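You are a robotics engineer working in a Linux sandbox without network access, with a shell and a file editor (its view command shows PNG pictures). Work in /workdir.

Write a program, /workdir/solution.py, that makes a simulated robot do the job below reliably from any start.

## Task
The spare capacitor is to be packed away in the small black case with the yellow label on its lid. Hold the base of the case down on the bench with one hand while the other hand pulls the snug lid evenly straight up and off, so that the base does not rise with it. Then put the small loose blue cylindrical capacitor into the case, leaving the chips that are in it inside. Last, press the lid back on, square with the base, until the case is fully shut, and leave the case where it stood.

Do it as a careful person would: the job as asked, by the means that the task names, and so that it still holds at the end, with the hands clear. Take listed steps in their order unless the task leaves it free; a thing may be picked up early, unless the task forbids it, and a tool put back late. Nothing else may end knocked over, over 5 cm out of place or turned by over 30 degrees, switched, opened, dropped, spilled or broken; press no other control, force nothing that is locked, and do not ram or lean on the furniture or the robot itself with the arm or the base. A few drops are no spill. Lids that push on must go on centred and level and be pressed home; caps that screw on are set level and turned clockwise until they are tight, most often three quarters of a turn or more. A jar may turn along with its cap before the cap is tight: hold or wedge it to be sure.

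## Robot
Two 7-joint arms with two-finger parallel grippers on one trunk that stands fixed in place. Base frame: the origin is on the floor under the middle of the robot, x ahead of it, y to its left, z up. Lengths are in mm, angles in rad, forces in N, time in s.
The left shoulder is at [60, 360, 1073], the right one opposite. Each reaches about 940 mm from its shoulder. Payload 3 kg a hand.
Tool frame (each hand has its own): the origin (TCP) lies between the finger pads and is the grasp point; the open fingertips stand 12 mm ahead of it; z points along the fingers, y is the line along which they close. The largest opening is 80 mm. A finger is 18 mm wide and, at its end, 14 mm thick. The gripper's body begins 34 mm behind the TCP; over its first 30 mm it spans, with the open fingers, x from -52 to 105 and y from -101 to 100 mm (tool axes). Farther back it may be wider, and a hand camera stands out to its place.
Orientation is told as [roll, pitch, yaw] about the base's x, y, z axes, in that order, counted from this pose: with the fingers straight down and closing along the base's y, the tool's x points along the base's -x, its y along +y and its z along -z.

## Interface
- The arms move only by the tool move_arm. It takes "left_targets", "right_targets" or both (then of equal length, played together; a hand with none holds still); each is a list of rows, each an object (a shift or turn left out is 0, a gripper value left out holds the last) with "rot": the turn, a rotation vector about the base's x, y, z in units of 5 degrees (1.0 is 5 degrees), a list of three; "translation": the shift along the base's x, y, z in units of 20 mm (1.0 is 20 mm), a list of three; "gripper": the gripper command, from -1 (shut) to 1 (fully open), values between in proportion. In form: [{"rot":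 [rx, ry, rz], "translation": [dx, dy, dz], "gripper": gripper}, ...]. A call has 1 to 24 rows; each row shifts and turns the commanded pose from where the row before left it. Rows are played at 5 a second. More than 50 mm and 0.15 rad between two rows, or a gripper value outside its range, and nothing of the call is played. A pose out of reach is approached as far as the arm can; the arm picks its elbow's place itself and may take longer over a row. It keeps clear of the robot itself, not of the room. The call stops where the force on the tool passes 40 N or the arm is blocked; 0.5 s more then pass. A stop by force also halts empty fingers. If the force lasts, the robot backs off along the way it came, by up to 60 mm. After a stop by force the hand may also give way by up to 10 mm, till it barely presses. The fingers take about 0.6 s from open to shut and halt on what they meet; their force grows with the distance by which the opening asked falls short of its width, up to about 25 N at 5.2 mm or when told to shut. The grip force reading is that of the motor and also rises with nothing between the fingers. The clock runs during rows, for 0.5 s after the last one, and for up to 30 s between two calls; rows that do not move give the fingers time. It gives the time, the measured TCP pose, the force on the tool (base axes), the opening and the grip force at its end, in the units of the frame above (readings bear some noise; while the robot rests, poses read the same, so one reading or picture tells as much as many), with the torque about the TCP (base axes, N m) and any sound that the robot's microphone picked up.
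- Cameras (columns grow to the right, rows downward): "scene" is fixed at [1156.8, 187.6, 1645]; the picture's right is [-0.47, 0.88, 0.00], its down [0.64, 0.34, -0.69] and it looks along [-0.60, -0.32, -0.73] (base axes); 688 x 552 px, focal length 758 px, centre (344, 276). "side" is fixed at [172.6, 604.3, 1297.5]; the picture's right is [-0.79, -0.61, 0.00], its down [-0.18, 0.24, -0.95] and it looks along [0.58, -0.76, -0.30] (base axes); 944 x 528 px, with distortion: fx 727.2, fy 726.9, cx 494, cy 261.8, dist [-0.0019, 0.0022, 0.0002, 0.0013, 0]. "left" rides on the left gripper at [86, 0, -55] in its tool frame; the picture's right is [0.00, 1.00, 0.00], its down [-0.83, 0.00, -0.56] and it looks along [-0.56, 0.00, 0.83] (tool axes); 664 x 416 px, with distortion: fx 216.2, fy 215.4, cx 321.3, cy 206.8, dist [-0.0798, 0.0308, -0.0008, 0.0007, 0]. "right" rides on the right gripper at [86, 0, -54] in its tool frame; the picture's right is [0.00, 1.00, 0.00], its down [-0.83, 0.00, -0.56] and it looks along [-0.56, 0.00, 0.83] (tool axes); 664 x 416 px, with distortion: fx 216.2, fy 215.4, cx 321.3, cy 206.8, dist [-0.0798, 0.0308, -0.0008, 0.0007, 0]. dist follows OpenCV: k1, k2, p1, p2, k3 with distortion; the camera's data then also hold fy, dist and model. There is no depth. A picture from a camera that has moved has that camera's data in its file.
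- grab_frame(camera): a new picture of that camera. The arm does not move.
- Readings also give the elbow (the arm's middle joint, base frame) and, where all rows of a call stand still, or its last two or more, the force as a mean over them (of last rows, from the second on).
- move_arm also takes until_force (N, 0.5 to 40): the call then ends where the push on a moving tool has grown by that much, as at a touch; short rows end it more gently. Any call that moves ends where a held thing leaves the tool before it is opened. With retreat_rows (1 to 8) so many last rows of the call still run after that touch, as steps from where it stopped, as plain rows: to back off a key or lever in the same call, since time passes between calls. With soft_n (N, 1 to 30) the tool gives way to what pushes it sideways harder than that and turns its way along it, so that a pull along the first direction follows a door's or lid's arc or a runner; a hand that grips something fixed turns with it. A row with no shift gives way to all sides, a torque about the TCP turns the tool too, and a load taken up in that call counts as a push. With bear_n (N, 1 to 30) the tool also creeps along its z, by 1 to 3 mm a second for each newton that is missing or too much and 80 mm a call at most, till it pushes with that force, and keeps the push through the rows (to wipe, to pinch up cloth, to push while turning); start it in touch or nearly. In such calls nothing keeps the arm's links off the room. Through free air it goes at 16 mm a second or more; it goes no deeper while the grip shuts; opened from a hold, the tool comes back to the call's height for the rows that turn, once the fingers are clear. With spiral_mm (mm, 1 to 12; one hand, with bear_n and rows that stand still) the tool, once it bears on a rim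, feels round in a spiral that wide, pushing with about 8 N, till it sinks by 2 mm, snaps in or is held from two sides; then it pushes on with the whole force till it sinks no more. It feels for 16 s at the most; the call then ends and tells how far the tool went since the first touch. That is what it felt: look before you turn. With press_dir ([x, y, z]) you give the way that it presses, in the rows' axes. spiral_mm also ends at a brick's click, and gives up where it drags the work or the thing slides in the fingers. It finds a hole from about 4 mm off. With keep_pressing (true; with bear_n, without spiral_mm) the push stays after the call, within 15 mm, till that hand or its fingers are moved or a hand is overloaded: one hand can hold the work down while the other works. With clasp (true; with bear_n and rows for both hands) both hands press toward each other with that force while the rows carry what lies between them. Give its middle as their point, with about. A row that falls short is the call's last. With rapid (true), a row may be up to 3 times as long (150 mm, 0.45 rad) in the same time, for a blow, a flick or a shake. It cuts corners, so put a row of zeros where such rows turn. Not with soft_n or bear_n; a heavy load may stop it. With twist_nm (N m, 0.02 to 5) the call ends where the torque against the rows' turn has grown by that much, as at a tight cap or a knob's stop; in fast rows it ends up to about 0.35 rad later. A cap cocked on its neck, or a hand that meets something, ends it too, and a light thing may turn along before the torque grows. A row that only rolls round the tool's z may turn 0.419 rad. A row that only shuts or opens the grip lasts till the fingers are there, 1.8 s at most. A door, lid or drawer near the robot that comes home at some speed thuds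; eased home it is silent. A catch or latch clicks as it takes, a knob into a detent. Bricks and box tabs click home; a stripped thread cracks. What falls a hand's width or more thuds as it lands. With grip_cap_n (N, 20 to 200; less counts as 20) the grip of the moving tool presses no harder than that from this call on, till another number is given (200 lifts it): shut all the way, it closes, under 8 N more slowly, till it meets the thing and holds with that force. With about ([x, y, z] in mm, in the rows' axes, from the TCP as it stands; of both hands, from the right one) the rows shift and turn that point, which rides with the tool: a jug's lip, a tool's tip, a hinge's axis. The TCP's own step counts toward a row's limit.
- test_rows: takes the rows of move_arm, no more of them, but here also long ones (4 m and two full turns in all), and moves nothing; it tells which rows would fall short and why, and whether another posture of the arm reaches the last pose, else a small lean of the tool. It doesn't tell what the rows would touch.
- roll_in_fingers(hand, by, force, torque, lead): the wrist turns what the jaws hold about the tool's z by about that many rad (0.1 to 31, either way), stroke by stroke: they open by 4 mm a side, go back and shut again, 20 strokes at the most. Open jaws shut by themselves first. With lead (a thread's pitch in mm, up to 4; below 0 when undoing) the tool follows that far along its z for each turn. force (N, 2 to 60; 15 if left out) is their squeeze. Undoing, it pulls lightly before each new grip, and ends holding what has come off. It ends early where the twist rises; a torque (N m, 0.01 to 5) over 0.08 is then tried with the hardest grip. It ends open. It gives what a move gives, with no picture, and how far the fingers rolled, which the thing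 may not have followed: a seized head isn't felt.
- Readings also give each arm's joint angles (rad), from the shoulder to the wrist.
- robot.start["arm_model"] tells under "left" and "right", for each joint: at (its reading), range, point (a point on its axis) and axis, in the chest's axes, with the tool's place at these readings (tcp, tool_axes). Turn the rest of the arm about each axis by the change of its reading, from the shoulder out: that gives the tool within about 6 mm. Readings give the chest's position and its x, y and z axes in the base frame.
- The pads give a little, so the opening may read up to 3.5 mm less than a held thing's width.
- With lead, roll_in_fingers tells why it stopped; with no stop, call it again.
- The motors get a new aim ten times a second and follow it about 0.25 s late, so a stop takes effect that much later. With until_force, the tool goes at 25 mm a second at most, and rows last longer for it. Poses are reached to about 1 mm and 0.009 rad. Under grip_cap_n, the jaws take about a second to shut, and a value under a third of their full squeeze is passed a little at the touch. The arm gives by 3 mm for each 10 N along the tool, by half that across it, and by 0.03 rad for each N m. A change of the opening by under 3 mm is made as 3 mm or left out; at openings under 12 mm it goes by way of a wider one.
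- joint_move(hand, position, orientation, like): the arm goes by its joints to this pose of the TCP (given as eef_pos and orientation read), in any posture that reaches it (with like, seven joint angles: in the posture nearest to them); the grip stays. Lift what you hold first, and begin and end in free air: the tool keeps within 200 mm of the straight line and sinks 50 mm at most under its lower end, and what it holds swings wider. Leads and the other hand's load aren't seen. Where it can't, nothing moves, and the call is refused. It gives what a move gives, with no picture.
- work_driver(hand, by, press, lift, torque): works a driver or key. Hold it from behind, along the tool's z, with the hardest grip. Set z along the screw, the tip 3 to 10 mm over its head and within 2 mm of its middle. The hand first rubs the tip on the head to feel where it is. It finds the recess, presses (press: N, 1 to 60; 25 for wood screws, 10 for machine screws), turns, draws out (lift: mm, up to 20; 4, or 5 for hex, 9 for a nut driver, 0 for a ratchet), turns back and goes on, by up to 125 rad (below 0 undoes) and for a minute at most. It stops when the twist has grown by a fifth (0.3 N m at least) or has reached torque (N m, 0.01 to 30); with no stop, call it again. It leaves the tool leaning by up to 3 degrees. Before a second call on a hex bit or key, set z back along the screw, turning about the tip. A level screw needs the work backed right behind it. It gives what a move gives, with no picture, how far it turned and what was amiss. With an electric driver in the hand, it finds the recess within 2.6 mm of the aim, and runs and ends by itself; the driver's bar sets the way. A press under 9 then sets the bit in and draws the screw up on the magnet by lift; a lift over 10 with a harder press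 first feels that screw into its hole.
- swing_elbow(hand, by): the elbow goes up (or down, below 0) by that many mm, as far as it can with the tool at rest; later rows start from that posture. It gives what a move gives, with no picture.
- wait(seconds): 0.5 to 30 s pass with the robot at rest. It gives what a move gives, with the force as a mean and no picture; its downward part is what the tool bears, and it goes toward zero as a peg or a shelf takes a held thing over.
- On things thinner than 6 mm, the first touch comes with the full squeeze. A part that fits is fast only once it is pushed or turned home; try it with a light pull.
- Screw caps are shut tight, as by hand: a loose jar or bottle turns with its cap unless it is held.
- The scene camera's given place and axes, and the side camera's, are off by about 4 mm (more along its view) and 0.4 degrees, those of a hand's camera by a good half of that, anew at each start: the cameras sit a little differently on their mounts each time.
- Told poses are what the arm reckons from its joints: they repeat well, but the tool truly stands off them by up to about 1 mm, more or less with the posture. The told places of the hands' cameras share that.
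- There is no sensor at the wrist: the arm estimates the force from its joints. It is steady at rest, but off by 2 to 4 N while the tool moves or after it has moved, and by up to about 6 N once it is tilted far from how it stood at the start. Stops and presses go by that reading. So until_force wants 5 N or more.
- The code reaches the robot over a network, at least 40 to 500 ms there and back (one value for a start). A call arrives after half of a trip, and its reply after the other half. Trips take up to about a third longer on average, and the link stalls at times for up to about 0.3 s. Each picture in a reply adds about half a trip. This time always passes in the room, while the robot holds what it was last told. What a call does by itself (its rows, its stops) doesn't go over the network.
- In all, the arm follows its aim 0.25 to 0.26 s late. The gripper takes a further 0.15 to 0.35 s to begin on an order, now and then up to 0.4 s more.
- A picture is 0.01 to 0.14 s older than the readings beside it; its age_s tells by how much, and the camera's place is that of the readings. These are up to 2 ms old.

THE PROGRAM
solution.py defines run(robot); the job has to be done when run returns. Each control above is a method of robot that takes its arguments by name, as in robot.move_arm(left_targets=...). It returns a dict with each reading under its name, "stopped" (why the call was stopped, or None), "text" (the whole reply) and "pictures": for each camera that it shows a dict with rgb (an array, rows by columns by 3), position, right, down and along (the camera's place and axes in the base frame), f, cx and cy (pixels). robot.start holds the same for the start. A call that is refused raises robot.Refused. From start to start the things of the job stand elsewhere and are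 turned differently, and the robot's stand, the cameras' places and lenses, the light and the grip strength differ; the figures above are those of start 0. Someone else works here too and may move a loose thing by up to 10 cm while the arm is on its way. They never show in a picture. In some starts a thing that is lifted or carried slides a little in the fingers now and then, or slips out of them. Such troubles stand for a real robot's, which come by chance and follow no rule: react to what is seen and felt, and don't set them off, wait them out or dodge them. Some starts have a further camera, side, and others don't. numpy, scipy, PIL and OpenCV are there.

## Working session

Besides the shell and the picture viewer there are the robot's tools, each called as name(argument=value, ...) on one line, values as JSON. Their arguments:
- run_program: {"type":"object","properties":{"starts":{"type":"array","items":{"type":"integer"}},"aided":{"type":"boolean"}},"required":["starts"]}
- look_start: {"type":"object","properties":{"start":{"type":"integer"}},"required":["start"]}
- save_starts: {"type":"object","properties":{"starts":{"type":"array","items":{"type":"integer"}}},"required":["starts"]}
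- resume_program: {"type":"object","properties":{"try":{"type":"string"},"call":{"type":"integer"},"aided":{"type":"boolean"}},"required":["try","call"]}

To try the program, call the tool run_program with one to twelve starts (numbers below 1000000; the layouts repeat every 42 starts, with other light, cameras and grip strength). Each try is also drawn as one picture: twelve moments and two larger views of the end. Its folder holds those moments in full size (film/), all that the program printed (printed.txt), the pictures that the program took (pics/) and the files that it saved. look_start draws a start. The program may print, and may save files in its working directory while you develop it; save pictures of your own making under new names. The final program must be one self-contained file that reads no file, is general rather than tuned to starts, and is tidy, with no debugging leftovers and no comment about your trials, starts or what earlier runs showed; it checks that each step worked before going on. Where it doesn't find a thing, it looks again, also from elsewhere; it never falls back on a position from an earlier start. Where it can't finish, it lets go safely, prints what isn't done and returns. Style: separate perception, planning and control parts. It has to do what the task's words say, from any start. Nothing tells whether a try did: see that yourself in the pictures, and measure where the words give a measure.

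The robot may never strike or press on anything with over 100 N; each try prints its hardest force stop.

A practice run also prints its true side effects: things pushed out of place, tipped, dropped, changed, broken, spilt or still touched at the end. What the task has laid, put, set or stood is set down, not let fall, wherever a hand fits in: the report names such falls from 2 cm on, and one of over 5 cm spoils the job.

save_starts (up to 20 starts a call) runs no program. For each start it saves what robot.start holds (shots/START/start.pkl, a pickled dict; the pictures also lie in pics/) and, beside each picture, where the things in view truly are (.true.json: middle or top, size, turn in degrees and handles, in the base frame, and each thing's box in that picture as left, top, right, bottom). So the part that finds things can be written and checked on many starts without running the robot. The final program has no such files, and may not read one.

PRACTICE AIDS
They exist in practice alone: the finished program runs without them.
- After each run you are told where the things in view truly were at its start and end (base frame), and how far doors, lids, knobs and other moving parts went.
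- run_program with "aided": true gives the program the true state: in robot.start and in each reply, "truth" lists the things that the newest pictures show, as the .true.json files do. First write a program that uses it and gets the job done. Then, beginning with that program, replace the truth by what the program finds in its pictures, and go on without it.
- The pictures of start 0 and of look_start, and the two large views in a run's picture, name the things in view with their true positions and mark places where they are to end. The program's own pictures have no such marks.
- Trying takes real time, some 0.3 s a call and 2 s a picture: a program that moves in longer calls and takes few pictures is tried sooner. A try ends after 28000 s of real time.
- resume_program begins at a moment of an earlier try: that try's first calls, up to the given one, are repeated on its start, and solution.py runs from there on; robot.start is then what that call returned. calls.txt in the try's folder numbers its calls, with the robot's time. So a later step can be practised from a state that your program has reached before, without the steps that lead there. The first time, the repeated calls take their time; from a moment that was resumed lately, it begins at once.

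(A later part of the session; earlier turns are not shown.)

```bash
cd /workdir && cat src/d_control.py
```

```text
# =============================================================================
# Control
# =============================================================================

LIGHT_TOUCH, TOUCH = 5.0, 8.0
HOLD_DOWN = 14.0
HARDEST_PRESS = 28.0
LID_CLEAR = 14.0
FIRM_DEPTH = 8.0
MOST_REGRIPS = 3
PARKING_GAP = 175.0
CROSSING_HEIGHT = 115.0
PRESS_OFFSETS = ([0, 0, 0], [0, 2.5, 0], [0, -2.5, 0], [2, 0, 0], [-2, 0, 0])


class Arms:
    """The robot's moves, readings and pictures."""

    def __init__(self, robot):
        self.robot = robot
        self.reading = robot.start
        self.cameras = list(robot.start["pictures"])
        self.mounts = {}
        self.sounds = ""

    def pose(self, hand):
        axes = Rotation.from_euler("xyz", self.reading[hand + "_orientation"]).as_matrix() @ FINGERS_DOWN
        return Pose(self.reading[hand + "_eef_pos"], axes)

    def support(self, hand):
        """The upward force on a hand."""
        return self.reading[hand + "_contact_force"][2]

    def opening(self, hand):
        return self.reading[hand + "_opening"]

    def loaded(self, hand):
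        return self.opening(hand) > 2 and self.reading[hand + "_grasp_force"] > 8

    def holds(self, hand, width):
        return self.loaded(hand) and -4.5 < self.opening(hand) - width < 2.5

    def look(self, *cameras):
        """New views from the given cameras, or from all."""
        return [View(camera, self.robot.grab_frame(camera=camera)["pictures"][camera], self.mounts)
                for camera in cameras or self.cameras]

    def waypoints(self, hand, path, step):
        poses = [self.pose(hand)]
        for goal in path:
            poses += blend(hand, poses[-1], goal, step)
        return poses

    @staticmethod
    def rows(poses):
        return [{"translation": ((end.p - start.p) / 20).tolist(),
                 "rot": (np.degrees(turn_between(start.R, end.R)) / 5).tolist()}
                for start, end in zip(poses, poses[1:])]

    def reaches(self, hand, path):
        poses = self.waypoints(hand, path, 45.0)
        some = [poses[i] for i in np.linspace(0, len(poses) - 1, min(len(poses), 25)).round().astype(int)]
        return "fall short" not in self.robot.test_rows(**{hand + "_targets": self.rows(some)})["text"]

    def play(self, rows, touch=None):
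        """Play rows for one hand or both; False if they were stopped."""
        count = max(map(len, rows.values()))
        options = {"until_force": touch} if touch else {}
        for first in range(0, count, 24):
            targets = {hand + "_targets": (some + [{}] * (count - len(some)))[first:first + 24]
                       for hand, some in rows.items()}
            self.reading = self.robot.move_arm(**targets, **options)
            self.sounds += " ".join(line for line in self.reading["text"].splitlines() if line.startswith("heard"))
            if self.reading["stopped"]:
                return False
        return True

    def move(self, step, touch=None, **paths):
        """Lead hands through lists of poses, step mm a row; False if they were stopped."""
        return self.play({hand: self.rows(self.waypoints(hand, path, step)) + [{}]
                          for hand, path in paths.items()}, touch)

    def travel(self, step=40.0, touch=None, **paths):
        """A move through free air."""
        if not self.move(step, touch, **paths):
            raise Failure("a move was cut short: %s" % self.reading["stopped"])

    def settle(self, hand, goal, touch=TOUCH):
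        """Ease a hand to a pose near by, till it is there or touches; returns the distance left."""
        for _ in range(3):
            free = self.move(10.0, touch, **{hand: blend(hand, self.pose(hand), goal, 1.5)[-5:]})
            here = self.pose(hand)
            if not free or (norm(here.p - goal.p) < 0.9 and norm(turn_between(here.R, goal.R)) < 0.008):
                break
        return norm(here.p - goal.p)

    def lift(self, hand, height, step=10.0, touch=None):
        """Raise a hand's aim, or lower it, whatever the hand bears on."""
        return self.move(step, touch, **{hand: [self.pose(hand).raised(height)]})

    def grip(self, hand, opening):
        self.play({hand: [{"gripper": opening / 40 - 1}]})

    def open(self, hand):
        if self.opening(hand) < WIDE_OPEN - 5:
            self.grip(hand, WIDE_OPEN)


def persist(step, tries):
    """Do a step, beginning it anew whenever one of its checks fails."""
    for _ in range(tries - 1):
        try:
            return step()
        except Failure as failure:
            print("Trying again: %s." % failure)
    return step()


class Job:
    """The steps of the job. Each checks its result and can be begun anew."""

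    def __init__(self, robot):
        self.arms = Arms(robot)
        self.home = None
        self.base = None
        self.bed = 0.0
        self.lid = None
        self.lid_in_hand = None
        self.capacitor = None
        self.mistaken = None
        self.ground = None
        self.blocked = []
        self.regrips = 0
        self.presses = 0

    @property
    def bench(self):
        return self.base.p[2]

    # ---- Getting about and looking ----

    def way(self, hand, goal):
        """A way to a pose that passes over the things on the bench."""
        if self.base is None:
            return [goal]
        return arch(self.arms.pose(hand), goal, self.bench + CROSSING_HEIGHT)

    def hop(self, **goals):
        self.arms.travel(**{hand: self.way(hand, goal) for hand, goal in goals.items()})

    def search(self, name, find, stands):
        """What find sees in new pictures, taken with the hands at each of the stands if need be."""
        for stand in [None] + stands:
            if stand:
                self.hop(**stand)
            views = self.arms.look()
            found = find(views)
            if found:
                return found, views
        raise Failure("the %s is not to be seen" % name)

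    def withdraw(self, hand):
        """Open a hand that may be round the case, and take it up and away."""
        arms = self.arms
        arms.open(hand)
        if self.base and arms.pose(hand).p[2] < self.bench + CROSSING_HEIGHT - 10:
            outward = self.base.R[:, 1] * (1 if hand == "left" else -1)
            near = arms.pose(hand).shifted(15 * outward).raised(20)
            arms.travel(20.0, **{hand: [near, near.shifted(45 * outward).raised(80)]})

    def watch_base(self):
        """Bring the right hand's camera over the open base, and find the base in its picture."""
        arms = self.arms
        if apart(arms.pose("right"), self.base @ RIGHT_WATCHING) > 12:
            self.hop(right=self.base @ RIGHT_ABOVE)
            arms.travel(25.0, right=[self.base @ RIGHT_WATCHING])
        stands = [{"right": self.base @ pose} for pose in (RIGHT_ABOVE, RIGHT_ASIDE)]
        base, views = self.search("base", lambda views: find_base(views, self.base), stands)
        moved, self.base = apart(base, self.base), base
        if moved > 20:
            raise Failure("the base has been moved")
        return next(view for view in views if view.camera == "right")

    # ---- Opening the case ----

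    def grip_case(self):
        """Find the shut case and close the left hand on its lid."""
        arms = self.arms
        for hand in HANDS:
            self.withdraw(hand)
        high = max(arms.pose(hand).p[2] for hand in HANDS) + 20
        stands = [{"left": Pose([x, y + 220, high], FINGERS_DOWN), "right": Pose([x, y - 220, high], FINGERS_DOWN)}
                  for x, y in ((620, 60), (620, -120), (560, 240))]
        self.base, views = self.search("case", find_case, stands)

        self.hop(left=self.base @ LEFT_ABOVE, right=self.base @ RIGHT_ABOVE.shifted([-30, -20, 0]))
        near = arms.look()
        views = self.confirm_case(views, near, CASE_SPREAD)
        self.ground = Ground(views, self.bench)
        self.capacitor = next(iter(find_capacitors(near, self.bench)), None)

        arms.grip("left", PICK_OPENING)
        arms.travel(left=[self.base @ LID_GRIP.raised(28)], right=[self.base @ RIGHT_WATCHING.shifted([-15, -25, 15])])
        if arms.settle("left", self.base @ LID_GRIP.raised(19)) > 3 or arms.lift("left", -16, 1.5, LIGHT_TOUCH):
            raise Failure("the lid was not felt where it was seen")
        top = lowest(arms.pose("left"), finger_points(PICK_OPENING))
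        self.base = self.base.raised(top - CASE_HEIGHT - self.bench)
        arms.lift("left", 8)
        arms.open("left")
        self.confirm_case(views, arms.look(*HANDS), CASE_SPREAD * [1, 1, 0.02, 1, 1, 1])

        if arms.settle("left", self.base @ LID_GRIP) > 2.5:
            raise Failure("the left hand did not get round the lid")
        arms.grip("left", 0)
        if not arms.holds("left", LID_SIZE[0]):
            raise Failure("the left hand did not get hold of the lid")
        self.lid_in_hand = arms.pose("left").inverse() @ self.base

    def confirm_case(self, views, fresh, spread):
        """Refine the case's pose with fresh views, which must show it where the earlier ones did."""
        seen = fit_outline(fresh, CASE_SHAPE, self.base, CASE_SPREAD)
        if apart(seen, self.base) < 12 and agreement(fresh, CASE_SHAPE, seen, within=5)[0] > 0.5:
            self.base = fit_outline(views + fresh, CASE_SHAPE, self.base, spread, calibrate=True)
            if agreement(fresh, CASE_SHAPE, self.base)[0] > 0.6:
                return views + fresh
        raise Failure("the case is no longer where it was")

    def slide_case(self, hand, spot):
        """Slide the case along the bench with a hand that holds it."""
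        spot = spot.raised(self.bench - spot.p[2])
        if apart(spot, self.base) > 1.5:
            start = self.arms.pose(hand)
            self.arms.settle(hand, spot @ self.base.inverse() @ start, touch=2 * TOUCH)
            moved = self.arms.pose(hand) @ start.inverse() @ self.base
            self.base = flat_pose([*moved.p[:2], self.bench], moved.yaw)

    def hold_base(self):
        arms = self.arms
        arms.open("right")
        arms.travel(25.0, right=[self.base @ BASE_GRIP.shifted([0, -35, 10])])
        if arms.settle("right", self.base @ BASE_GRIP) > 2.5:
            raise Failure("the right hand did not get round the base")
        arms.grip("right", 0)
        if not arms.holds("right", BASE_SIZE[0]):
            raise Failure("the right hand did not get hold of the base")

    def release_base(self):
        self.arms.open("right")
        self.arms.travel(20.0, right=[self.base @ RIGHT_WATCHING])

    def pull_lid(self):
        """Pull the lid straight up, always pressing the base down harder than the lid pulls."""
        arms = self.arms
        idle = {hand: arms.support(hand) for hand in HANDS}
        start = arms.pose("left")
        arms.sounds = ""
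        sunk, off = 0.0, False
        for _ in range(8):
            pull = idle["left"] - arms.support("left")
            while arms.support("right") - idle["right"] < max(HOLD_DOWN, pull + 8) and sunk < 15:
                arms.lift("right", -2.5)
                sunk += 2.5
            arms.lift("left", 2.0, step=1.0)
            off = "pop" in arms.sounds or (arms.pose("left").p[2] > start.p[2] + 5 and arms.loaded("left"))
            if off or not arms.loaded("left"):
                break
        if off:
            arms.move(5.0, left=[start.raised(LID_CLEAR)])
        else:
            arms.open("left")
        arms.lift("right", sunk)
        if not off:
            raise Failure("the lid did not come off")

    def open_case(self):
        self.grip_case()
        self.home = self.home or self.base
        self.slide_case("left", plan_work_spot(self.base, self.capacitor, self.ground))
        self.hold_base()
        self.pull_lid()
        self.release_base()

    # ---- The lid off the case ----

    @property
    def lid_held(self):
        return self.arms.holds("left", LID_SIZE[0])

    def carry_lid(self, *places):
        """Carry the lid through these poses of its own."""
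        self.arms.travel(20.0, left=[place @ self.lid_in_hand.inverse() for place in places])

    def check_lid(self):
        """See how the lid sits in the fingers now; True if they have it firmly."""
        if not self.lid_held:
            raise Failure("the lid has slipped out of the fingers")
        hand = self.arms.pose("left")
        lid = find_held_lid(self.arms.look(), hand @ self.lid_in_hand, self.base)
        if lid is None:
            self.set_lid_down()
            raise Failure("the lid is not seen in the fingers")
        self.lid_in_hand = hand.inverse() @ lid
        return grip_depth(self.lid_in_hand) > FIRM_DEPTH

    def set_lid_down(self):
        """Lower the lid onto what is under it and let go."""
        arms = self.arms
        self.lid = arms.pose("left") @ self.lid_in_hand
        over_base = norm(self.base.local(self.lid.p)[:2]) < LID_SIZE[1]
        rest = plan_lid_rest(self.lid, self.lid_in_hand, self.bench + BASE_SIZE[2] * over_base)
        arms.settle("left", rest, LIGHT_TOUCH)
        arms.open("left")
        self.lid = rest @ self.lid_in_hand
        self.withdraw("left")

    def find_lid(self):
        """Find the lid where it was set down or has fallen."""
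        self.withdraw("left")
        stands = [{"left": self.base @ LEFT_ABOVE.shifted([x, y, 0]), "right": self.base @ RIGHT_ASIDE}
                  for x, y in ((0, 120), (-60, 20), (-30, 240))]
        self.lid, _ = self.search("lid", lambda views: find_loose_lid(views, self.base), stands)

    def take_lid(self):
        """Pick up the loose lid, and raise it level with room to pass over the base."""
        arms = self.arms
        self.find_lid()
        grip = plan_lid_pick(self.lid, self.base, self.home)
        if grip is None:
            raise Failure("the left hand cannot get at the lid")
        self.hop(right=self.base @ RIGHT_ASIDE)
        self.hop(left=(self.lid @ grip).raised(60))
        for height in (24, 0):
            views = arms.look()
            seen = fit_outline(views, LID_SHAPE, self.lid, LOOSE_LID_SPREAD, self.base)
            if apart(seen, self.lid) > 15 or agreement(views, LID_SHAPE, seen, self.base)[0] < 0.5:
                raise Failure("the lid is no longer where it was")
            self.lid = seen
            if arms.settle("left", (self.lid @ grip).raised(height), LIGHT_TOUCH) > 3:
                raise Failure("the left hand did not get round the lid")
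        arms.grip("left", 0)
        if not self.lid_held:
            raise Failure("the left hand did not get hold of the lid")
        self.lid_in_hand = arms.pose("left").inverse() @ self.lid
        height = self.bench + BASE_SIZE[2] + LID_CLEAR - lowest(self.lid, LID.corners)
        lifted, self.lid = self.lid.raised(height), None
        self.carry_lid(lifted, flat_pose([*lifted.p[:2], self.bench + LID_CLEAR], self.base.yaw))

    def clear_lid(self, *places):
        """Get the lid, and the left hand with it, clear of the base and of these places."""
        beyond = PARKING_GAP + self.base.local([self.base.p, *places])[:, 1].max()
        if not self.lid_held and self.lid is None:
            self.find_lid()
        if not self.lid_held and BASE.distance(self.base, self.lid.apply(LID.corners)).min() < 50:
            self.take_lid()
        if self.lid_held:
            place = self.base.local((self.arms.pose("left") @ self.lid_in_hand).p)
            if place[1] < beyond - 15:
                past = Pose([0, max(place[1], LID_SIZE[1] + 15), place[2]])
                self.carry_lid(self.base @ past, self.base @ Pose([0, beyond, -20]))
                if not self.check_lid():
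                    self.set_lid_down()
        aside = self.base @ LEFT_ABOVE.shifted([0, beyond, 0])
        if not self.lid_held and apart(self.arms.pose("left"), aside) > 15:
            self.hop(left=aside)

    # ---- The capacitor ----

    def locate_capacitor(self):
        """Find the capacitor on the bench, passing over the place where it last turned out not to be."""
        def find(views):
            return [can for can in find_capacitors(views, self.bench)
                    if mistaken is None or norm(can.centre - mistaken) > 15]

        mistaken, self.mistaken = self.mistaken, None
        stands = [{"right": Pose(self.base.p + [x, y, 150], hand_axes(heading, 0.0))}
                  for x, y, heading in ((-90, -150, np.pi), (-90, -380, np.pi), (-110, -20, np.pi), (-60, -200, 0))]
        self.capacitor = self.search("capacitor", find, stands)[0][0]

    def sight_capacitor(self, hand, within):
        """Look at the capacitor from the hand that is to take it."""
        expected, (view,) = self.capacitor, self.arms.look(hand)
        self.capacitor = find_again(view, expected)
        if self.capacitor is None:
            self.mistaken = expected.centre
        if self.capacitor is None or norm(self.capacitor.centre - expected.centre) > within:
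            raise Failure("the capacitor is no longer where it was")

    def picks(self, hand):
        """The ways to take the capacitor, without those like one that ran into something."""
        return [pick for pick in plan_picks(hand, self.capacitor, self.base, self.bed, self.lid)
                if all(apart(pick.pose, pose) > 12 for pose in self.blocked)]

    def make_room(self):
        """Slide the base to where it lets the right hand get at the capacitor, if there is such a spot."""
        spot = plan_work_spot(self.base, self.capacitor, self.ground)
        free = self.lid is None or BASE.distance(spot, self.lid.apply(LID.corners)).min() > 30
        if free and plan_picks("right", self.capacitor, spot):
            capacitor, self.capacitor = self.capacitor, None
            self.clear_lid(spot.p)
            self.watch_base()
            self.hold_base()
            self.slide_case("right", spot)
            self.release_base()
            self.watch_base()
            self.capacitor = capacitor

    def choose_pick(self):
        """A way to take the capacitor. If the right hand has none, slide the base, or use the left."""
        if not self.picks("right"):
            self.make_room()
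        picks = self.picks("right")
        if picks:
            self.clear_lid(self.capacitor.centre)
        elif self.picks("left"):
            if self.lid_held:
                self.set_lid_down()
            self.hop(right=self.base @ RIGHT_ASIDE)
            picks = self.picks("left")
        for pick in picks[:40:4]:
            if self.arms.reaches(pick.hand, [pick.pose.raised(40), pick.pose]):
                return pick
        self.mistaken, self.capacitor = self.capacitor.centre, None
        raise Failure("no hand can get at the capacitor")

    def tip_capacitor(self, pick):
        """Tip the capacitor from its end onto its side with the inside of a finger."""
        arms, hand = self.arms, pick.hand
        around = pick.pose.raised(0.75 * CAN_LENGTH)
        push = min((side * around.R[:, 1] * [1, 1, 0] for side in (-1, 1)),
                   key=lambda way: excess(60, BASE.distance(self.base, around.p + 30 * way)) + way[1])
        self.capacitor = None
        arms.settle(hand, around, LIGHT_TOUCH)
        arms.move(1.5, LIGHT_TOUCH, **{hand: [around.shifted(19 * push)]})
        arms.lift(hand, 40)

    def take_capacitor(self):
        arms = self.arms
        pick = self.choose_pick()
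        hand = pick.hand
        self.hop(**{hand: pick.pose.raised(90)})
        arms.grip(hand, PICK_OPENING)
        for within, height in ((15, 42), (8, 14), (7, 0)):
            self.sight_capacitor(hand, within)
            pick = min(self.picks(hand), default=None,
                       key=lambda other: other.cost + 20 * norm(turn_between(other.pose.R, pick.pose.R)))
            if pick is None or (height < 40 and norm(turn_between(arms.pose(hand).R, pick.pose.R)) > 0.4):
                raise Failure("the capacitor has to be taken another way")
            if self.capacitor.upright and height < 40:
                self.tip_capacitor(pick)
                raise Failure("the capacitor stood on end")
            if arms.settle(hand, pick.pose.raised(height), TOUCH if height else LIGHT_TOUCH) > 4:
                self.blocked.append(pick.pose)
                raise Failure("the hand met something above the capacitor")
        arms.grip(hand, PINCH_OPENING)
        if not arms.holds(hand, 2 * CAN_RADIUS):
            arms.grip(hand, PICK_OPENING)
            raise Failure("the hand did not get hold of the capacitor")
        return pick

    def lay_capacitor(self, pick):
        """Carry the capacitor low to the base, and lay it there with room for its leads."""
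        arms, hand, can = self.arms, pick.hand, self.capacitor
        self.capacitor = None
        _, release = plan_release(hand, self.base, self.bed, pick.pitch)
        leads = np.clip(can.leads, -1, 1) * np.sign(flat_pose(can.centre, can.yaw).R[:, 0] @ pick.pose.R[:, 0])
        across = self.base.R[:, 0]
        release = release.shifted(-4 * leads * np.sign(release.R[:, 0] @ across) * across)
        arms.travel(20.0, **{hand: plan_carry(pick, release, self.base, self.lid)})
        base = find_base(arms.look(), self.base)
        if base and apart(base, self.base) > 3:
            shift, self.base = base @ self.base.inverse(), base
            release = shift @ release
            arms.travel(10.0, **{hand: [shift @ arms.pose(hand)]})
        if not arms.holds(hand, 2 * CAN_RADIUS):
            raise Failure("the capacitor has slipped out of the fingers")
        arms.settle(hand, release, LIGHT_TOUCH)
        arms.grip(hand, RELEASE_OPENING)
        arms.travel(10.0, **{hand: [release.raised(30)]})

    def capacitor_packed(self):
        """Look into the base: whether the capacitor is there, and where there is room for it."""
        persist(self.clear_lid, 4)
        view = self.watch_base()
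        self.bed = find_bed(view, self.base)
        return lies_in_case(view, self.base)

    def pack_capacitor(self):
        for hand in HANDS:
            if self.arms.holds(hand, 2 * CAN_RADIUS):
                self.let_go(hand)
        if self.capacitor is None:
            if self.capacitor_packed():
                return
            self.locate_capacitor()
        self.lay_capacitor(self.take_capacitor())
        if not self.capacitor_packed():
            raise Failure("the capacitor is not in the case")

    # ---- Shutting the case ----

    def bring_lid(self):
        """Bring the lid over the base; but set it down for a new grip if it has slid far in the fingers."""
        if not self.lid_held:
            self.take_lid()
        arms = self.arms
        place = self.base.local((arms.pose("left") @ self.lid_in_hand).p)
        if place[1] > LID_SIZE[1] + 15:
            self.carry_lid(self.base @ Pose([0, LID_SIZE[1] + 15, LID_CLEAR]))
            if not self.check_lid() and self.regrips < MOST_REGRIPS:
                self.regrips += 1
                self.set_lid_down()
                raise Failure("the lid has slid in the fingers")
            self.carry_lid(self.base @ Pose([0, LID_SIZE[1] + 15, LID_CLEAR]))
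        room = self.lid_in_hand.local(PALM)[:, 1].min() - RIGHT_WATCHING.apply(PALM)[:, 1].max()
        if room > 15:
            self.watch_base()
        else:
            self.hop(right=self.base @ RIGHT_ASIDE)
        self.carry_lid(self.base.raised(LID_CLEAR))
        self.check_lid()

    def press_lid(self):
        """Set the lid square on the base and press till it snaps."""
        arms = self.arms
        offset = PRESS_OFFSETS[self.presses % len(PRESS_OFFSETS)]
        self.presses += 1
        shut = self.base @ Pose(offset) @ self.lid_in_hand.inverse()
        arms.sounds = ""
        arms.settle("left", shut.raised(4))
        idle, sunk = arms.support("left"), 0.0
        while "snap" not in arms.sounds and arms.support("left") - idle < HARDEST_PRESS and sunk < 27:
            arms.lift("left", -3.0, step=1.5)
            sunk += 3.0
        arms.lift("left", excess(sunk, 4))
        if "snap" not in arms.sounds:
            arms.lift("left", LID_CLEAR)
            raise Failure("the lid did not snap shut")

    def shut_case(self):
        self.bring_lid()
        self.press_lid()

    def leave_case(self):
        """Slide the case back to where it stood, take the hands away and look it over."""
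        if not self.lid_held:
            self.grip_case()
        self.arms.travel(right=[self.base @ RIGHT_ABOVE])
        self.slide_case("left", self.home)
        self.withdraw("left")
        views = self.arms.look()
        case = fit_outline(views, CASE_SHAPE, self.base, BASE_SPREAD)
        if apart(case, self.home) > 8 or agreement(views, CASE_SHAPE, case)[0] < 0.6:
            raise Failure("the shut case is not seen where it stood")

    def let_go(self, hand):
        """Lower what a hand holds till it rests, open the hand and raise it."""
        arms = self.arms
        if arms.loaded(hand):
            arms.lift(hand, -70, 2.0, LIGHT_TOUCH)
            arms.grip(hand, min(arms.opening(hand) + 14, WIDE_OPEN))
        if self.base:
            arms.lift(hand, excess(self.bench + CROSSING_HEIGHT, arms.pose(hand).p[2]), 15.0)


def run(robot):
    job = Job(robot)
    steps = [("taking the lid off", job.open_case, 4),
             ("getting the lid out of the way", job.capacitor_packed, 3),
             ("putting the capacitor into the case", job.pack_capacitor, 12),
             ("pressing the lid back on", job.shut_case, 8),
             ("leaving the case where it stood", job.leave_case, 3)]
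    for index, (_, step, tries) in enumerate(steps):
        try:
            persist(step, tries)
        except (Failure, robot.Refused) as failure:
            for hand in HANDS:
                job.let_go(hand)
            print("Not done: %s (%s)." % ("; ".join(name for name, _, _ in steps[index:]), failure))
            return
    print("The capacitor is in the case, and the case is shut where it stood.")
```

```bash
cd /workdir && cat src/b_see.py
```

```text
# =============================================================================
# Perception
# =============================================================================

WHITE = 200.0
GAMMA = 2.2
# How far a camera may sit off its told place (mm), axes (rad) and how far blur
# may move an edge in its pictures (px).
HAND_MOUNT_SPREAD = np.array([1.8, 1.8, 1.8, 0.004, 0.004, 0.004, 0.3])
FIXED_MOUNT_SPREAD = np.array([3.5, 3.5, 6.0, 0.007, 0.007, 0.007, 0.3])
ARM_SPREAD = np.array([0.4, 0.4, 0.4])
EDGE_NOISE = 0.6
# How far a thing may be off a guess at its pose: shift (mm) and turn (rad) in its own axes.
CASE_SPREAD = np.array([15, 15, 15, 1e-6, 1e-6, 0.15])
BASE_SPREAD = np.array([8, 8, 0.2, 1e-6, 1e-6, 0.1])
LOOSE_LID_SPREAD = np.array([8, 8, 6, 0.1, 0.04, 0.1])
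HELD_LID_SPREAD = np.array([1.5, 3, 3, 0.025, 0.008, 0.01])


def nudged(pose, change):
    return pose @ Pose(change[:3], turn(change[3:6]))


class View:
    """A white-balanced picture with its camera. mounts holds the cameras' corrections."""

    def __init__(self, camera, picture, mounts):
        self.camera = camera
        self.mounts = mounts
        u, _, vt = np.linalg.svd(np.stack([picture[k] for k in ("right", "down", "along")], 1))
        self.told = Pose(picture["position"], u @ vt)
        self.focal = np.array([picture["f"], picture.get("fy", picture["f"])], float)
        self.centre = np.array([picture["cx"], picture["cy"]], float)
        self.dist = np.array(picture.get("dist", np.zeros(5)), float)
        rgb = np.asarray(picture["rgb"], np.float32)[..., :3]
        sample = rgb[::3, ::3].reshape(-1, 3)
        pale = sample[np.ptp(sample, axis=1) <= 0.25 * sample.max(1)]
        level = pale.sum(1)
        white = np.median(pale[level >= np.percentile(level, 80)], axis=0)
        self.rgb = rgb * (WHITE / np.maximum(white, 1))
        self.light = self.rgb.max(2)
        self.size = np.array(rgb.shape[1::-1])

    @property
    def mount(self):
        return self.mounts.get(self.camera, np.zeros(7))

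    @property
    def pose(self):
        return nudged(self.told, self.mount)

    def distort(self, xy):
        k1, k2, p1, p2, k3 = self.dist
        x, y = xy[..., 0], xy[..., 1]
        r2 = x * x + y * y
        gain = 1 + r2 * (k1 + r2 * (k2 + r2 * k3))
        return np.stack([x * gain + 2 * p1 * x * y + p2 * (r2 + 2 * x * x),
                         y * gain + 2 * p2 * x * y + p1 * (r2 + 2 * y * y)], -1)

    def project(self, points, pose=None):
        """Pixels of points; those far out of view land far outside the picture."""
        local = (pose or self.pose).local(points)
        xy = local[..., :2] / np.maximum(local[..., 2:], 1e-3)
        wild = (norm(xy) > 2.2)[..., None]
        return np.where(wild, -1e4, self.distort(np.where(wild, 0, xy)) * self.focal + self.centre)

    def rays(self, pixels):
        seen = (np.asarray(pixels, float) - self.centre) / self.focal
        xy = seen.copy()
        for _ in range(25):
            xy += 0.5 * np.clip(seen - self.distort(xy), -0.2, 0.2)
        rays = np.concatenate([xy, np.ones_like(xy[..., :1])], -1) @ self.pose.R.T
        return rays / norm(rays)[..., None]

    def on_plane(self, pixels, height):
        """Where pixels lie on a level plane; very far off if they miss it."""
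        rays, origin = self.rays(pixels), self.pose.p
        return origin + rays * (max(origin[2] - height, 1.0) / np.maximum(-rays[..., 2:], 1e-4))

    def covers(self, pixels, margin=0):
        return ((pixels >= margin) & (pixels <= self.size - 1 - margin)).all(-1)

    def sample(self, image, pixels):
        """The image at the pixels, interpolated; zero outside the picture."""
        flat = np.asarray(pixels, np.float32).reshape(-1, 2)
        rows = -(-len(flat) // 1024)
        padded = np.resize(flat, (max(rows, 1), 1024, 2))
        values = cv2.remap(image, padded, None, cv2.INTER_LINEAR, borderValue=0)
        return values.reshape(-1)[:len(flat)].reshape(np.shape(pixels)[:-1])

    def scale(self, point):
        """Pixels for a millimetre at a point."""
        ray = point - self.pose.p
        across = np.linalg.svd(ray[None])[2][1:]
        pixels = self.project(np.vstack([point, point + across]))
        return max(np.sqrt(abs(np.linalg.det(pixels[1:] - pixels[0]))), 1e-3)

    def yellow(self):
        r, g, b = np.moveaxis(self.rgb, -1, 0)
        return (np.minimum(r, g) - b > 0.3 * r) & (g > 0.7 * r) & (g < 1.1 * r) & (r > 0.3 * WHITE)

    def blue(self):
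        """How strongly each pixel has the can's deep blue rather than a lighter, greener one."""
        r, g, b = np.moveaxis(cv2.GaussianBlur(self.rgb, (0, 0), 0.6), -1, 0)
        return np.minimum(b - r, b - g - 0.8 * (g - r))

    def pink(self):
        r, g, b = np.moveaxis(cv2.GaussianBlur(self.rgb, (0, 0), 0.8), -1, 0)
        return ((r - g > 0.16 * r) & (r - g > 8) & (b > 0.95 * g) & (b < r)).astype(np.float32)

    def bare(self):
        """The pixels that show nothing but the pale bench, shadows included."""
        rgb = cv2.medianBlur(self.rgb, 3)
        light = rgb.max(2)
        return ((light > 0.58 * WHITE) & (np.ptp(rgb, axis=2) < 0.16 * light)).astype(np.float32)


def blobs(mask, least):
    """The pixels (column, row) of each connected patch of a mask."""
    count, labels, stats, _ = cv2.connectedComponentsWithStats(mask.astype(np.uint8))
    for i in range(1, count):
        x, y, w, h, area = stats[i]
        if area >= least:
            yield np.argwhere(labels[y:y + h, x:x + w] == i)[:, ::-1] + [x, y]


# ---- The black case: outlines fitted to the edges in the pictures ----

def box_edges(box, skip=None):
    """Edges of a box as (middle, half of the edge, normals of its two faces)."""
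    axes = np.eye(3)
    edges = []
    for k in range(3):
        for signs in grid([-1, 1], [-1, 1]):
            normals = signs[:, None] * np.delete(axes, k, 0)
            if skip is None or normals[1, 2] != skip:
                edges.append((box.centre + normals.sum(0) * box.size / 2, axes[k] * box.size[k] / 2, normals))
    return edges


BASE_SHAPE = box_edges(BASE)
LID_SHAPE = box_edges(LID)
CASE_SHAPE = box_edges(BASE, skip=1) + box_edges(LID, skip=-1)


def shows_base(view, pixels, base):
    """Which pixels look toward the base."""
    rays, eye = view.rays(pixels) @ base.R + 1e-9, base.local(view.pose.p) - BASE.centre
    near, far = np.sort([(side * BASE.size / 2 - eye) / rays for side in (-1, 1)], axis=0)
    return (near.max(-1) < far.min(-1)) & (far.min(-1) > 0)


def outline(view, camera, shape, pose, base=None):
    """Points on a shape's outline: in its own frame, in the picture, and their outward normals.

    With base, those are left out that would be black against the black base.
    """
    eye = pose.local(camera.p)
    points, along, outward = [], [], []
    for middle, half, normals in shape:
        facing = normals @ (eye - middle)
        if facing[0] * facing[1] < 0:
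            ends = view.project(pose.apply([middle - half, middle + half]), camera)
            count = int(np.clip(norm(ends[1] - ends[0]) / 3, 2, 14))
            points += [middle + t * half for t in np.linspace(-0.85, 0.85, count)]
            along += [half / norm(half)] * count
            outward += [normals.sum(0)] * count
    points, along, outward = (np.reshape(rows, (-1, 3)) for rows in (points, along, outward))
    pixels, ahead, beside = (view.project(pose.apply(points + 0.2 * d), camera) for d in (0, along, outward))
    normal = (ahead - pixels)[:, ::-1] * [1, -1]
    normal *= np.sign((normal * (beside - pixels)).sum(1))[:, None] / np.maximum(norm(normal), 1e-9)[:, None]
    shown = view.covers(pixels, 4)
    if base:
        shown[shown] = ~shows_base(view, pixels[shown] + 3 * normal[shown], base)
    return points[shown], pixels[shown], normal[shown]


def find_edges(view, pixels, normals, width):
    """How far along each normal black gives way to a brighter ground; nan where it does not."""
    steps = np.arange(-width - 3, width + 3.1, 0.5)
    profile = view.sample(view.light, pixels[:, None] + steps[:, None] * normals[:, None])
    level = (profile[:, :-2] + profile[:, 1:-1] + profile[:, 2:]) / 3
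    inside, outside = level[:, :-10], level[:, 10:]
    contrast = np.where((inside < 0.36 * WHITE) & (outside > 1.8 * inside + 0.1 * WHITE), outside - inside, 0)
    best = (contrast * (1 - 0.3 * (steps[6:-6] / width) ** 2)).argmax(1)
    rows = np.arange(len(pixels))
    dark, bright = inside[rows, best, None] ** GAMMA, outside[rows, best, None] ** GAMMA
    window = profile[rows[:, None], best[:, None] + np.arange(2, 11)] ** GAMMA
    share = np.clip((window - dark) / np.maximum(bright - dark, 1), 0, 1)
    return np.where(contrast[rows, best] > 0, steps[best + 6] + 2.25 - 0.5 * share.sum(1), np.nan)


def agreement(views, shape, pose, base=None, within=1.5):
    """The share of a shape's outline that lies on edges, for each view; the best comes first."""
    shares = []
    for view in views:
        _, pixels, normals = outline(view, view.pose, shape, pose, base)
        hits = np.abs(find_edges(view, pixels, normals, within + 1.5)) <= within
        shares.append(hits.sum() / max(len(hits), 20))
    return sorted(shares, reverse=True)


def fit_outline(views, shape, guess, spread, base=None, widths=(10, 6, 4, 2.5), calibrate=False):
    """Move a pose, within spread (6 values), till the shape's outline lies on the edges.

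    With calibrate, the cameras' mounts are fitted along with it and kept.
    """
    cameras = sorted({view.camera for view in views}) if calibrate else []
    spreads = ([np.asarray(spread, float)] + [ARM_SPREAD] * len(views)
               + [HAND_MOUNT_SPREAD if camera in HANDS else FIXED_MOUNT_SPREAD for camera in cameras])
    cuts = np.cumsum([len(s) for s in spreads])[:-1]
    spreads = np.concatenate(spreads)

    def unpack(x):
        change, *rest = np.split(x * spreads, cuts)
        mounts = {**views[0].mounts, **dict(zip(cameras, rest[len(views):]))}
        used = [mounts.get(view.camera, np.zeros(7)) for view in views]
        placed = [nudged(view.told, mount).shifted(shift) for view, mount, shift in zip(views, used, rest)]
        return nudged(guess, change), placed, [mount[6] for mount in used], mounts

    def residuals(x, matches):
        pose, placed, blur, _ = unpack(x)
        return np.concatenate([
            ((view.project(pose.apply(points), camera) - found) * normals).sum(1) + bias
            for view, camera, bias, (points, found, normals) in zip(views, placed, blur, matches)]) / EDGE_NOISE

    x = np.zeros(len(spreads))
    if calibrate:
        x[-7 * len(cameras):] = np.concatenate([views[0].mounts.get(c, np.zeros(7)) for c in cameras])
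        x /= spreads
    for width in widths:
        pose, placed, _, _ = unpack(x)
        matches = []
        for view, camera in zip(views, placed):
            points, pixels, normals = outline(view, camera, shape, pose, base)
            offset = find_edges(view, pixels, normals, width)
            hit = np.isfinite(offset)
            matches.append((points[hit], pixels[hit] + offset[hit, None] * normals[hit], normals[hit]))
        error = residuals(x, matches)
        slope = np.stack([(residuals(x + 0.01 * unit, matches) - error) / 0.01 for unit in np.eye(len(x))], 1)
        step = np.zeros(len(x))
        for tolerance in np.geomspace(width, 0.6, 6) / EDGE_NOISE:
            weighted = slope.T / (1 + ((error + slope @ step) / tolerance) ** 2) ** 2
            step = -np.linalg.solve(weighted @ slope + np.eye(len(x)), weighted @ error + x)
        x += step
    pose, _, _, mounts = unpack(x)
    views[0].mounts.update(mounts)
    return pose


def rectangle(points):
    """The pose (x along the long side), length and width of the rectangle around level points."""
    origin = points.mean(0)
    corners = cv2.boxPoints(cv2.minAreaRect((points - origin)[:, :2].astype(np.float32)))
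    short, long = sorted(np.diff(corners[:3], axis=0), key=norm)
    middle = origin + np.append(corners.mean(0), 0)
    return flat_pose(middle, wrap(np.arctan2(long[1], long[0]), np.pi)), norm(long), norm(short)


def yellow_patches(view):
    """The outlines of yellow patches on a black ground."""
    mask = cv2.morphologyEx(view.yellow().astype(np.uint8), cv2.MORPH_CLOSE, np.ones((3, 3), np.uint8))
    for pixels in blobs(mask, 12):
        middle = pixels.mean(0)
        hull = cv2.convexHull(pixels.astype(np.float32))[:, 0]
        around = hull + (hull - middle) * (0.15 + 2.0 / np.maximum(norm(hull - middle), 1))[:, None]
        if np.median(view.sample(view.light, around)) < 0.4 * WHITE:
            yield hull


def find_labels(views):
    """Level poses of the yellow patches that two views agree on and that are as long as the label."""
    patches = [(view, hull, view.rays((hull.min(0) + hull.max(0)) / 2))
               for view in views for hull in yellow_patches(view)]
    for i, (view, hull, ray) in enumerate(patches):
        for other, other_hull, other_ray in patches[:i]:
            if norm(np.cross(ray, other_ray)) < 0.25:
                continue
            far = np.linalg.lstsq(np.stack([ray, -other_ray], 1), other.pose.p - view.pose.p, rcond=None)[0]
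            points = np.array([view.pose.p + far[0] * ray, other.pose.p + far[1] * other_ray])
            if far.min() > 0 and norm(points[0] - points[1]) < 25:
                for seer, pixels in ((view, hull), (other, other_hull)):
                    label, length, width = rectangle(seer.on_plane(pixels, points[:, 2].mean()))
                    if 0.7 < length / LABEL_SIZE[0] < 1.35 and 0.3 < width / LABEL_SIZE[1] < 1.8:
                        yield label


def lid_guesses(views, slopes):
    """Poses that the lid may have, by its label, which lies off its middle toward either end."""
    return [label @ Pose(np.zeros(3), turn([slope, 0, 0])) @ Pose([0, side * LABEL_OFFSET, -CASE_HEIGHT])
            for label in find_labels(views) for slope in slopes for side in (-1, 1)]


def find_case(views):
    """The shut case, or None. The cameras' mounts are fitted on it."""
    guesses = lid_guesses(views, [0.0])
    if not guesses:
        return None
    guess = max(guesses, key=lambda pose: sum(agreement(views, CASE_SHAPE, pose, within=5)))
    case = fit_outline(views, CASE_SHAPE, guess, CASE_SPREAD, widths=(12, 8, 5, 2.5), calibrate=True)
    return case if agreement(views, CASE_SHAPE, case)[1] > 0.5 else None


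def find_base(views, expected):
    """The open base, where it is expected or else by its pink foam; or None."""
    def guesses():
        yield expected
        for view in views:
            for pixels in blobs(view.pink() > 0.5, 150):
                foam, length, width = rectangle(view.on_plane(pixels, expected.p[2] + FOAM_TOP))
                if 60 < length < 105 and 25 < width < 60:
                    yield flat_pose(foam.p - FOAM_TOP * UP, wrap(foam.yaw + np.pi / 2, np.pi))

    for guess in guesses():
        base = fit_outline(views, BASE_SHAPE, guess, BASE_SPREAD)
        if agreement(views, BASE_SHAPE, base)[0] > 0.65:
            return base
    return None


def find_loose_lid(views, base):
    """The lid where it lies with its label up, on the bench, on the base or leaning on it; or None."""
    def rests(lid):
        low = lid.apply(LID.corners)[:, 2].min() - base.p[2]
        return -8 < low < BASE_SIZE[2] + 10

    guesses = sorted(filter(rests, lid_guesses(views, np.radians(np.arange(-48, 49, 12)))),
                     key=lambda lid: -sum(agreement(views, LID_SHAPE, lid, base, within=4)))
    fits = [fit_outline(views, LID_SHAPE, guess, LOOSE_LID_SPREAD, base) for guess in guesses[:5]]
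    lid = max(filter(rests, fits), key=lambda lid: sum(agreement(views, LID_SHAPE, lid, base)), default=None)
    return lid if lid and agreement(views, LID_SHAPE, lid, base)[1] > 0.4 else None


def find_held_lid(views, expected, base):
    """The lid in the fingers, where it may have slid down; or None."""
    guess = max((expected.raised(height) for height in np.arange(-12, 4, 1.0)),
                key=lambda lid: sum(agreement(views, LID_SHAPE, lid, base, within=2.5)))
    lid = fit_outline(views, LID_SHAPE, guess, HELD_LID_SPREAD, base)
    return lid if agreement(views, LID_SHAPE, lid, base)[0] > 0.4 else None


# ---- The capacitor ----

def blue_rims(frame, upright, eye):
    """Points round the ends of the can's blue sleeve, as seen from eye.

    The leads are on the frame's +x side. The top is bare metal, so where it
    faces the eye only the near half of its rim counts.
    """
    ahead, aside, above = frame.local(eye)
    rims = []
    for end in (-1, 1):
        arc = 1.35 if end < 0 and ahead < -CAN_LENGTH / 2 and not upright else np.pi
        angles = np.arctan2(above, aside) + np.linspace(-arc, arc, 21)
        rims += [(end * CAN_LENGTH / 2, CAN_RADIUS * np.cos(a), CAN_RADIUS * np.sin(a)) for a in angles]
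    rims = np.array(rims)
    return frame.apply(rims[:, ::-1] + (CAN_LENGTH / 2 - CAN_RADIUS) * UP if upright else rims)


def fit_can(view, pixels, height):
    """The can whose outline matches a blue patch, or None."""
    angles = np.linspace(0, 2 * np.pi, 24, endpoint=False)
    directions = np.stack([np.cos(angles), np.sin(angles)])
    seen = (pixels @ directions).max(0)
    start = view.on_plane((pixels.min(0) + pixels.max(0)) / 2, height)
    scale, camera = view.scale(start), view.pose

    def fit(yaw, upright):
        def misfit(x):
            rims = blue_rims(flat_pose([x[0], x[1], height], x[2]), upright, camera.p)
            return (view.project(rims, camera) @ directions).max(0) + x[3] - seen

        x = np.array([start[0], start[1], yaw, 0.0])
        for _ in range(8):
            error = misfit(x)
            slope = np.stack([(misfit(x + 0.02 * unit) - error) / 0.02 for unit in np.eye(4)], 1)
            x -= np.clip(np.linalg.solve(slope.T @ slope + np.diag([0.1, 0.1, 2.0, 0.1]), slope.T @ error),
                         [-3, -3, -0.4, -3], [3, 3, 0.4, 3])
        sized = abs(x[3]) < 1.2 + scale
        error = (np.sqrt(np.mean(misfit(x) ** 2)) + 0.4 * upright) / scale if sized else np.inf
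        return error, Capacitor(np.array([x[0], x[1], height]), 0.0 if upright else x[2], 0, upright)

    fits = [fit(yaw, False) for yaw in np.arange(8) * np.pi / 4] + [fit(0.0, True)]
    error, can = min(fits, key=lambda pair: pair[0])
    return can if error < 1.3 else None


def lead_side(view, can):
    """At which end of the can two thin wires stand out from the ground; 0 if unclear."""
    if can.upright or view.scale(can.centre) < 1.2:
        return 0
    frame, strength = flat_pose(can.centre, can.yaw), []
    for side in (1, -1):
        best = 0.0
        for slant in np.linspace(-0.2, 0.2, 5):
            along, across = np.meshgrid(np.arange(14, 21.0), np.arange(-7, 7.1, 0.5), indexing="ij")
            patch = np.stack([side * along, across + slant * along, 0 * along], -1)
            profile = np.median(view.sample(view.light, view.project(frame.apply(patch))), axis=0)
            ridge = np.abs(profile[3:-3] - (profile[:-6] + profile[6:]) / 2)
            best = max(best, np.minimum(ridge[:-10], ridge[10:]).max())
        strength.append(best)
    if max(strength) < 8 or max(strength) < 2.5 * min(strength):
        return 0
    return 1 if strength[0] > strength[1] else -1


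def find_cans(view, height):
    """Blue patches within arm's length that have the size and outline of the can at this height."""
    blue = view.blue()
    weak = ((blue > 11) & (blue > 0.07 * view.light)).astype(np.uint8)
    for patch in blobs(cv2.dilate(weak, np.ones((5, 5), np.uint8)), 30):
        patch = patch[weak[patch[:, 1], patch[:, 0]] > 0]
        values = blue[patch[:, 1], patch[:, 0]]
        peak = np.percentile(values, 85)
        pixels = patch[values > 0.4 * peak].astype(float)
        place = view.on_plane(pixels.mean(0), height)
        if peak < 18 or len(pixels) < 8 or min(norm(place - SHOULDER[hand]) for hand in HANDS) > ARM_LENGTH:
            continue
        area = cv2.contourArea(cv2.convexHull(pixels.astype(np.float32))) / view.scale(place) ** 2
        if 45 < area < 300 and view.covers(pixels, 2).all():
            can = fit_can(view, pixels, height)
            if can:
                yield can._replace(leads=lead_side(view, can))


def find_capacitors(views, bench):
    """Blue cans that lie by themselves on a bright ground; the most convincing comes first."""
    ring = np.array([(r * np.cos(a), r * np.sin(a), -CAN_RADIUS)
                     for r in (16, 22, 30) for a in np.linspace(0, 2 * np.pi, 16, endpoint=False)])
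    sightings = []
    for view in views:
        for can in find_cans(view, bench + CAN_RADIUS):
            alone = np.mean(view.sample(view.light, view.project(can.centre + ring)) > 0.5 * WHITE)
            if alone > 0.3 and view.scale(can.centre) > 0.5:
                sightings.append((alone * view.scale(can.centre), can))
    groups = []
    for weight, can in sorted(sightings, key=lambda sighting: -sighting[0]):
        same = [group for group in groups if norm(group[1].centre - can.centre) < 20]
        if same:
            same[0][0] += weight
        else:
            groups.append([weight, can])
    return [can for _, can in sorted(groups, key=lambda group: -group[0])]


def find_again(view, known):
    """A capacitor that was seen before, where it lay or moved a little way; or None."""
    height = known.centre[2]
    for can in find_cans(view, height):
        if norm(can.centre - known.centre) < 20:
            return can._replace(leads=can.leads + known.leads * np.cos(can.yaw - known.yaw))
    sleeve = flat_pose(known.centre, known.yaw).apply(grid(np.arange(-6, 7), np.arange(-3, 4), [2]))
    if (view.sample(view.blue(), view.project(sleeve)) > 14).mean() > 0.5:
        return known
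    moved = [can for can in find_capacitors([view], height - CAN_RADIUS) if norm(can.centre - known.centre) < 130]
    return moved[0] if moved else None


# ---- The bench and the inside of the case ----

class Ground:
    """Where some pictures show the bench top to be bare."""

    def __init__(self, views, height):
        self.masks = [(view, view.bare()) for view in views]
        self.height = height

    def bare(self, points):
        points = np.array(points, float)
        points[..., 2] = self.height
        return np.max([view.sample(mask, view.project(points)) for view, mask in self.masks], axis=0) > 0.5


def find_bed(view, base):
    """Where along the open base a strip of foam lies most free from wall to wall."""
    along = np.arange(-36, 36.1, 1.0)
    strip = base.apply(grid(np.arange(-13, 13.1, 2.0), along, [FOAM_TOP]))
    free = view.sample(view.pink(), view.project(strip)).reshape(-1, len(along)).mean(0)
    window = np.convolve(free, np.hanning(25) / np.hanning(25).sum(), "same")
    return along[(window - 0.004 * np.abs(along)).argmax()]


def lies_in_case(view, base):
    """Whether a view from above shows the can's blue between the walls of the base."""
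    inside = BASE_SIZE[:2] / 2 - WALL
    points = base.apply(grid(*(np.arange(-half, half, 1.0) for half in inside), [FOAM_TOP + CAN_RADIUS]))
    return (view.sample(view.blue(), view.project(points)) > 14).sum() > 0.3 * CAN_LENGTH * 2 * CAN_RADIUS
```

```bash
cd /workdir && cat src/z_dev.py exp8.py lg.sh build.sh; cat queue.txt; ls runs | tail -20
```

```text
# ---- development wrapper ----
import traceback as _tb, builtins as _bi
np.set_printoptions(precision=2, suppress=True, linewidth=220)
_run = run
_log = open('log.txt', 'w', buffering=1)
def log(*a): _bi.print(*a, file=_log)
def print(*a):
    log('##', *a)
    _bi.print(*a)
def _watch(name, show):
    f = globals()[name]
    def g(*a, **k):
        r = f(*a, **k)
        try: log('   ~', name, show(r, *a, **k))
        except Exception as e: name == 'fit_can' or log('   ~', name, r, e)
        return r
    globals()[name] = g
def _ps(p): return f"{p.p} rot {np.degrees(turn_between(np.eye(3), p.R))}"
def _ag(*a): return np.array(agreement(*a))
_watch('find_base', lambda r, v, e: f"{_ps(r)} {_ag(v, BASE_SHAPE, r)}")
_watch('find_case', lambda r, v: f"{_ps(r)} {_ag(v, CASE_SHAPE, r)}")
_watch('find_loose_lid', lambda r, v, b: f"{_ps(Pose(r.apply([0,0,46]), r.R))} {_ag(v, LID_SHAPE, r, b)}")
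_watch('find_held_lid', lambda r, v, e, b: f"{_ps(Pose(r.apply([0,0,46]), r.R))} change {r.p - e.p} {_ag(v, LID_SHAPE, r, b)}")
_watch('find_capacitors', lambda r, v, b: [(c.centre[:2], round(np.degrees(c.yaw)), 'UP' if c.upright else c.leads) for c in r])
_watch('find_again', lambda c, v, k: (c.centre[:2], round(np.degrees(c.yaw)), 'UP' * c.upright, round(c.leads, 1), 'KEPT' * (c is k)))
_watch('find_bed', lambda r, *a: r)
_watch('lies_in_case', lambda r, *a: r)
_watch('grip_depth', lambda r, *a: round(r, 1))
_confirm = Job.confirm_case
def confirm_case(s, views, fresh, spread):
    b = s.base; r = _confirm(s, views, fresh, spread); log('   ~ confirm', b.p, '->', _ps(s.base), _ag(fresh, CASE_SHAPE, s.base)); return r
Job.confirm_case = confirm_case
class _Logged:
    def __init__(s, robot):
        s._r = robot; s.start = robot.start; s.Refused = robot.Refused; s.n = 0; s.seen = {}
        s.truth(robot.start)
    def truth(s, r):
        k = 0
        for t in r.get('truth') or []:
            if any(w in t['name'] for w in ('case', 'capacitor', 'chip')):
                name = t['name']
                if name == 'spare chip': k += 1; name += str(k)
                v = np.array([*t['centre'], t.get('yaw') or 0, t.get('tilt') or 0], float)
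                if name not in s.seen or np.abs(s.seen[name] - v).max() > (2.5 if 'spare chip' in name else 1.5):
                    s.seen[name] = v; log('        T', name, v)
    def __getattr__(s, name):
        f = getattr(s._r, name)
        def call(**k):
            r = f(**k); s.n += 1
            who = '<'.join([x.name for x in _tb.extract_stack()[:-1][::-1] if x.name not in ('play', 'move', 'run') and x.name[0] not in '_<'][:2])
            if name == 'grab_frame':
                pass
            elif name == 'test_rows':
                log(f"  #{s.n} test {r['text'][:150]}")
            else:
                out = f"  #{s.n} t{r['clock']:.0f} {who}"
                for h in HANDS:
                    if h + '_targets' in k or k.get('hand') == h:
                        out += f" | {h[0].upper()} {r[h+'_eef_pos']} F{r[h+'_contact_force']} o{r[h+'_opening']} g{r[h+'_grasp_force']}"
                extra = [l for l in r['text'].split('\n') if l and l != r['stopped'] and not l.startswith(("left_", "right_", "chest", "clock", "left joints", "right joints", "stops so far"))]
                log(out, *(['STOP:', r['stopped']] if r['stopped'] else []), *(['TEXT:'] + extra if extra else []))
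            s.truth(r)
            return r
        return call
def run(robot):
    try:
        _run(_Logged(robot))
    except Exception:
        print('CRASH', _tb.format_exc())
# emulated troubles taken from a queue (dev only)
import fcntl
with open('/workdir/queue.txt', 'r+') as _f:
    fcntl.flock(_f, fcntl.LOCK_EX); _q = _f.read().split('\n'); _f.seek(0); _f.truncate(); _f.write('\n'.join(_q[1:]))
_plan = eval(_q[0] or '{}')
log('## Trying emulation', _plan)
_jobs = []
_init = Job.__init__
def __init__(s, robot):
    _init(s, robot); _jobs.append(s)
    if _plan.get('noside') and 'side' in s.arms.cameras: s.arms.cameras.remove('side')
Job.__init__ = __init__
_play = Arms.play
def play(s, rows, touch=None):
    job = _jobs[0]; stack = [x.name for x in _tb.extract_stack()]
    for key, hand, inside, where in (('lid_out', 'left', 'clear_lid', 'carry_lid'), ('lid_back', 'left', 'bring_lid', 'carry_lid'), ('can', 'right', 'lay_capacitor', 'travel')):
        if key in _plan and inside in stack and where in stack and hand in rows and s.loaded(hand):
            p = s.pose(hand).p.copy()
            for i, row in enumerate(rows[hand]):
                q = p + 20 * np.array(row.get('translation', [0, 0, 0]))
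                f = (lambda x: job.base.local(x)[1]) if hand == 'left' else (lambda x: norm(job.base.local(x)[:2]))
                a, b = f(p) - _plan[key], f(q) - _plan[key]
                if a * b <= 0 and a != b:
                    t = a / (a - b); _plan.pop(key)
                    _play(s, {hand: rows[hand][:i] + [{k: [t * x for x in v] for k, v in row.items()}]}, touch)
                    _play(s, {hand: [{'gripper': s.opening(hand) / 40 - 1 + 0.25}]}); _play(s, {hand: [{'gripper': -1 if hand == 'left' else 7.5 / 40 - 1}]})
                    s.reading = dict(s.reading, stopped='emulated drop'); return False
                p = q
    return _play(s, rows, touch)
Arms.play = play
#!/bin/bash
# lg.sh RUN FROM TO : compact log
grep -v "T spare chip\|find_bed\|grip_depth" /workdir/runs/$1/log.txt | sed -e 's/stopped in row/row/; s/; the commanded pose.*//; s/the force on the tool changed by as much as was asked/touch/; s/  */ /g; s/array//g; s/F\[[^]]*, \([^],]*\)\]/Fz\1/g' | cut -c1-${4:-150} | sed -n "$2,$3p"
#!/bin/bash
cd /workdir
python3 - "$@" <<'PY'
import sys
parts=[open(f'src/{f}.py').read().strip('\n') for f in ('a_head','b_see','c_plan','d_control')]
s='\n\n\n'.join(parts)+'\n'
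if 'dev' in sys.argv[1:]: s+=open('src/z_dev.py').read()
for a in sys.argv[1:]:
    if a.endswith('.py'): s+='\n'+open(a).read()
open('solution.py','w').write(s); compile(s,'solution.py','exec'); print(len(s.splitlines()),'lines')
PY
014_start9
015_start8
016_start8
017_start8
018_start10
018_start11
018_start12
018_start13
018_start14
018_start15
018_start16
018_start17
018_start8
018_start9
019_start18
019_start19
019_start22
019_start23
019_start24
019_start25
```

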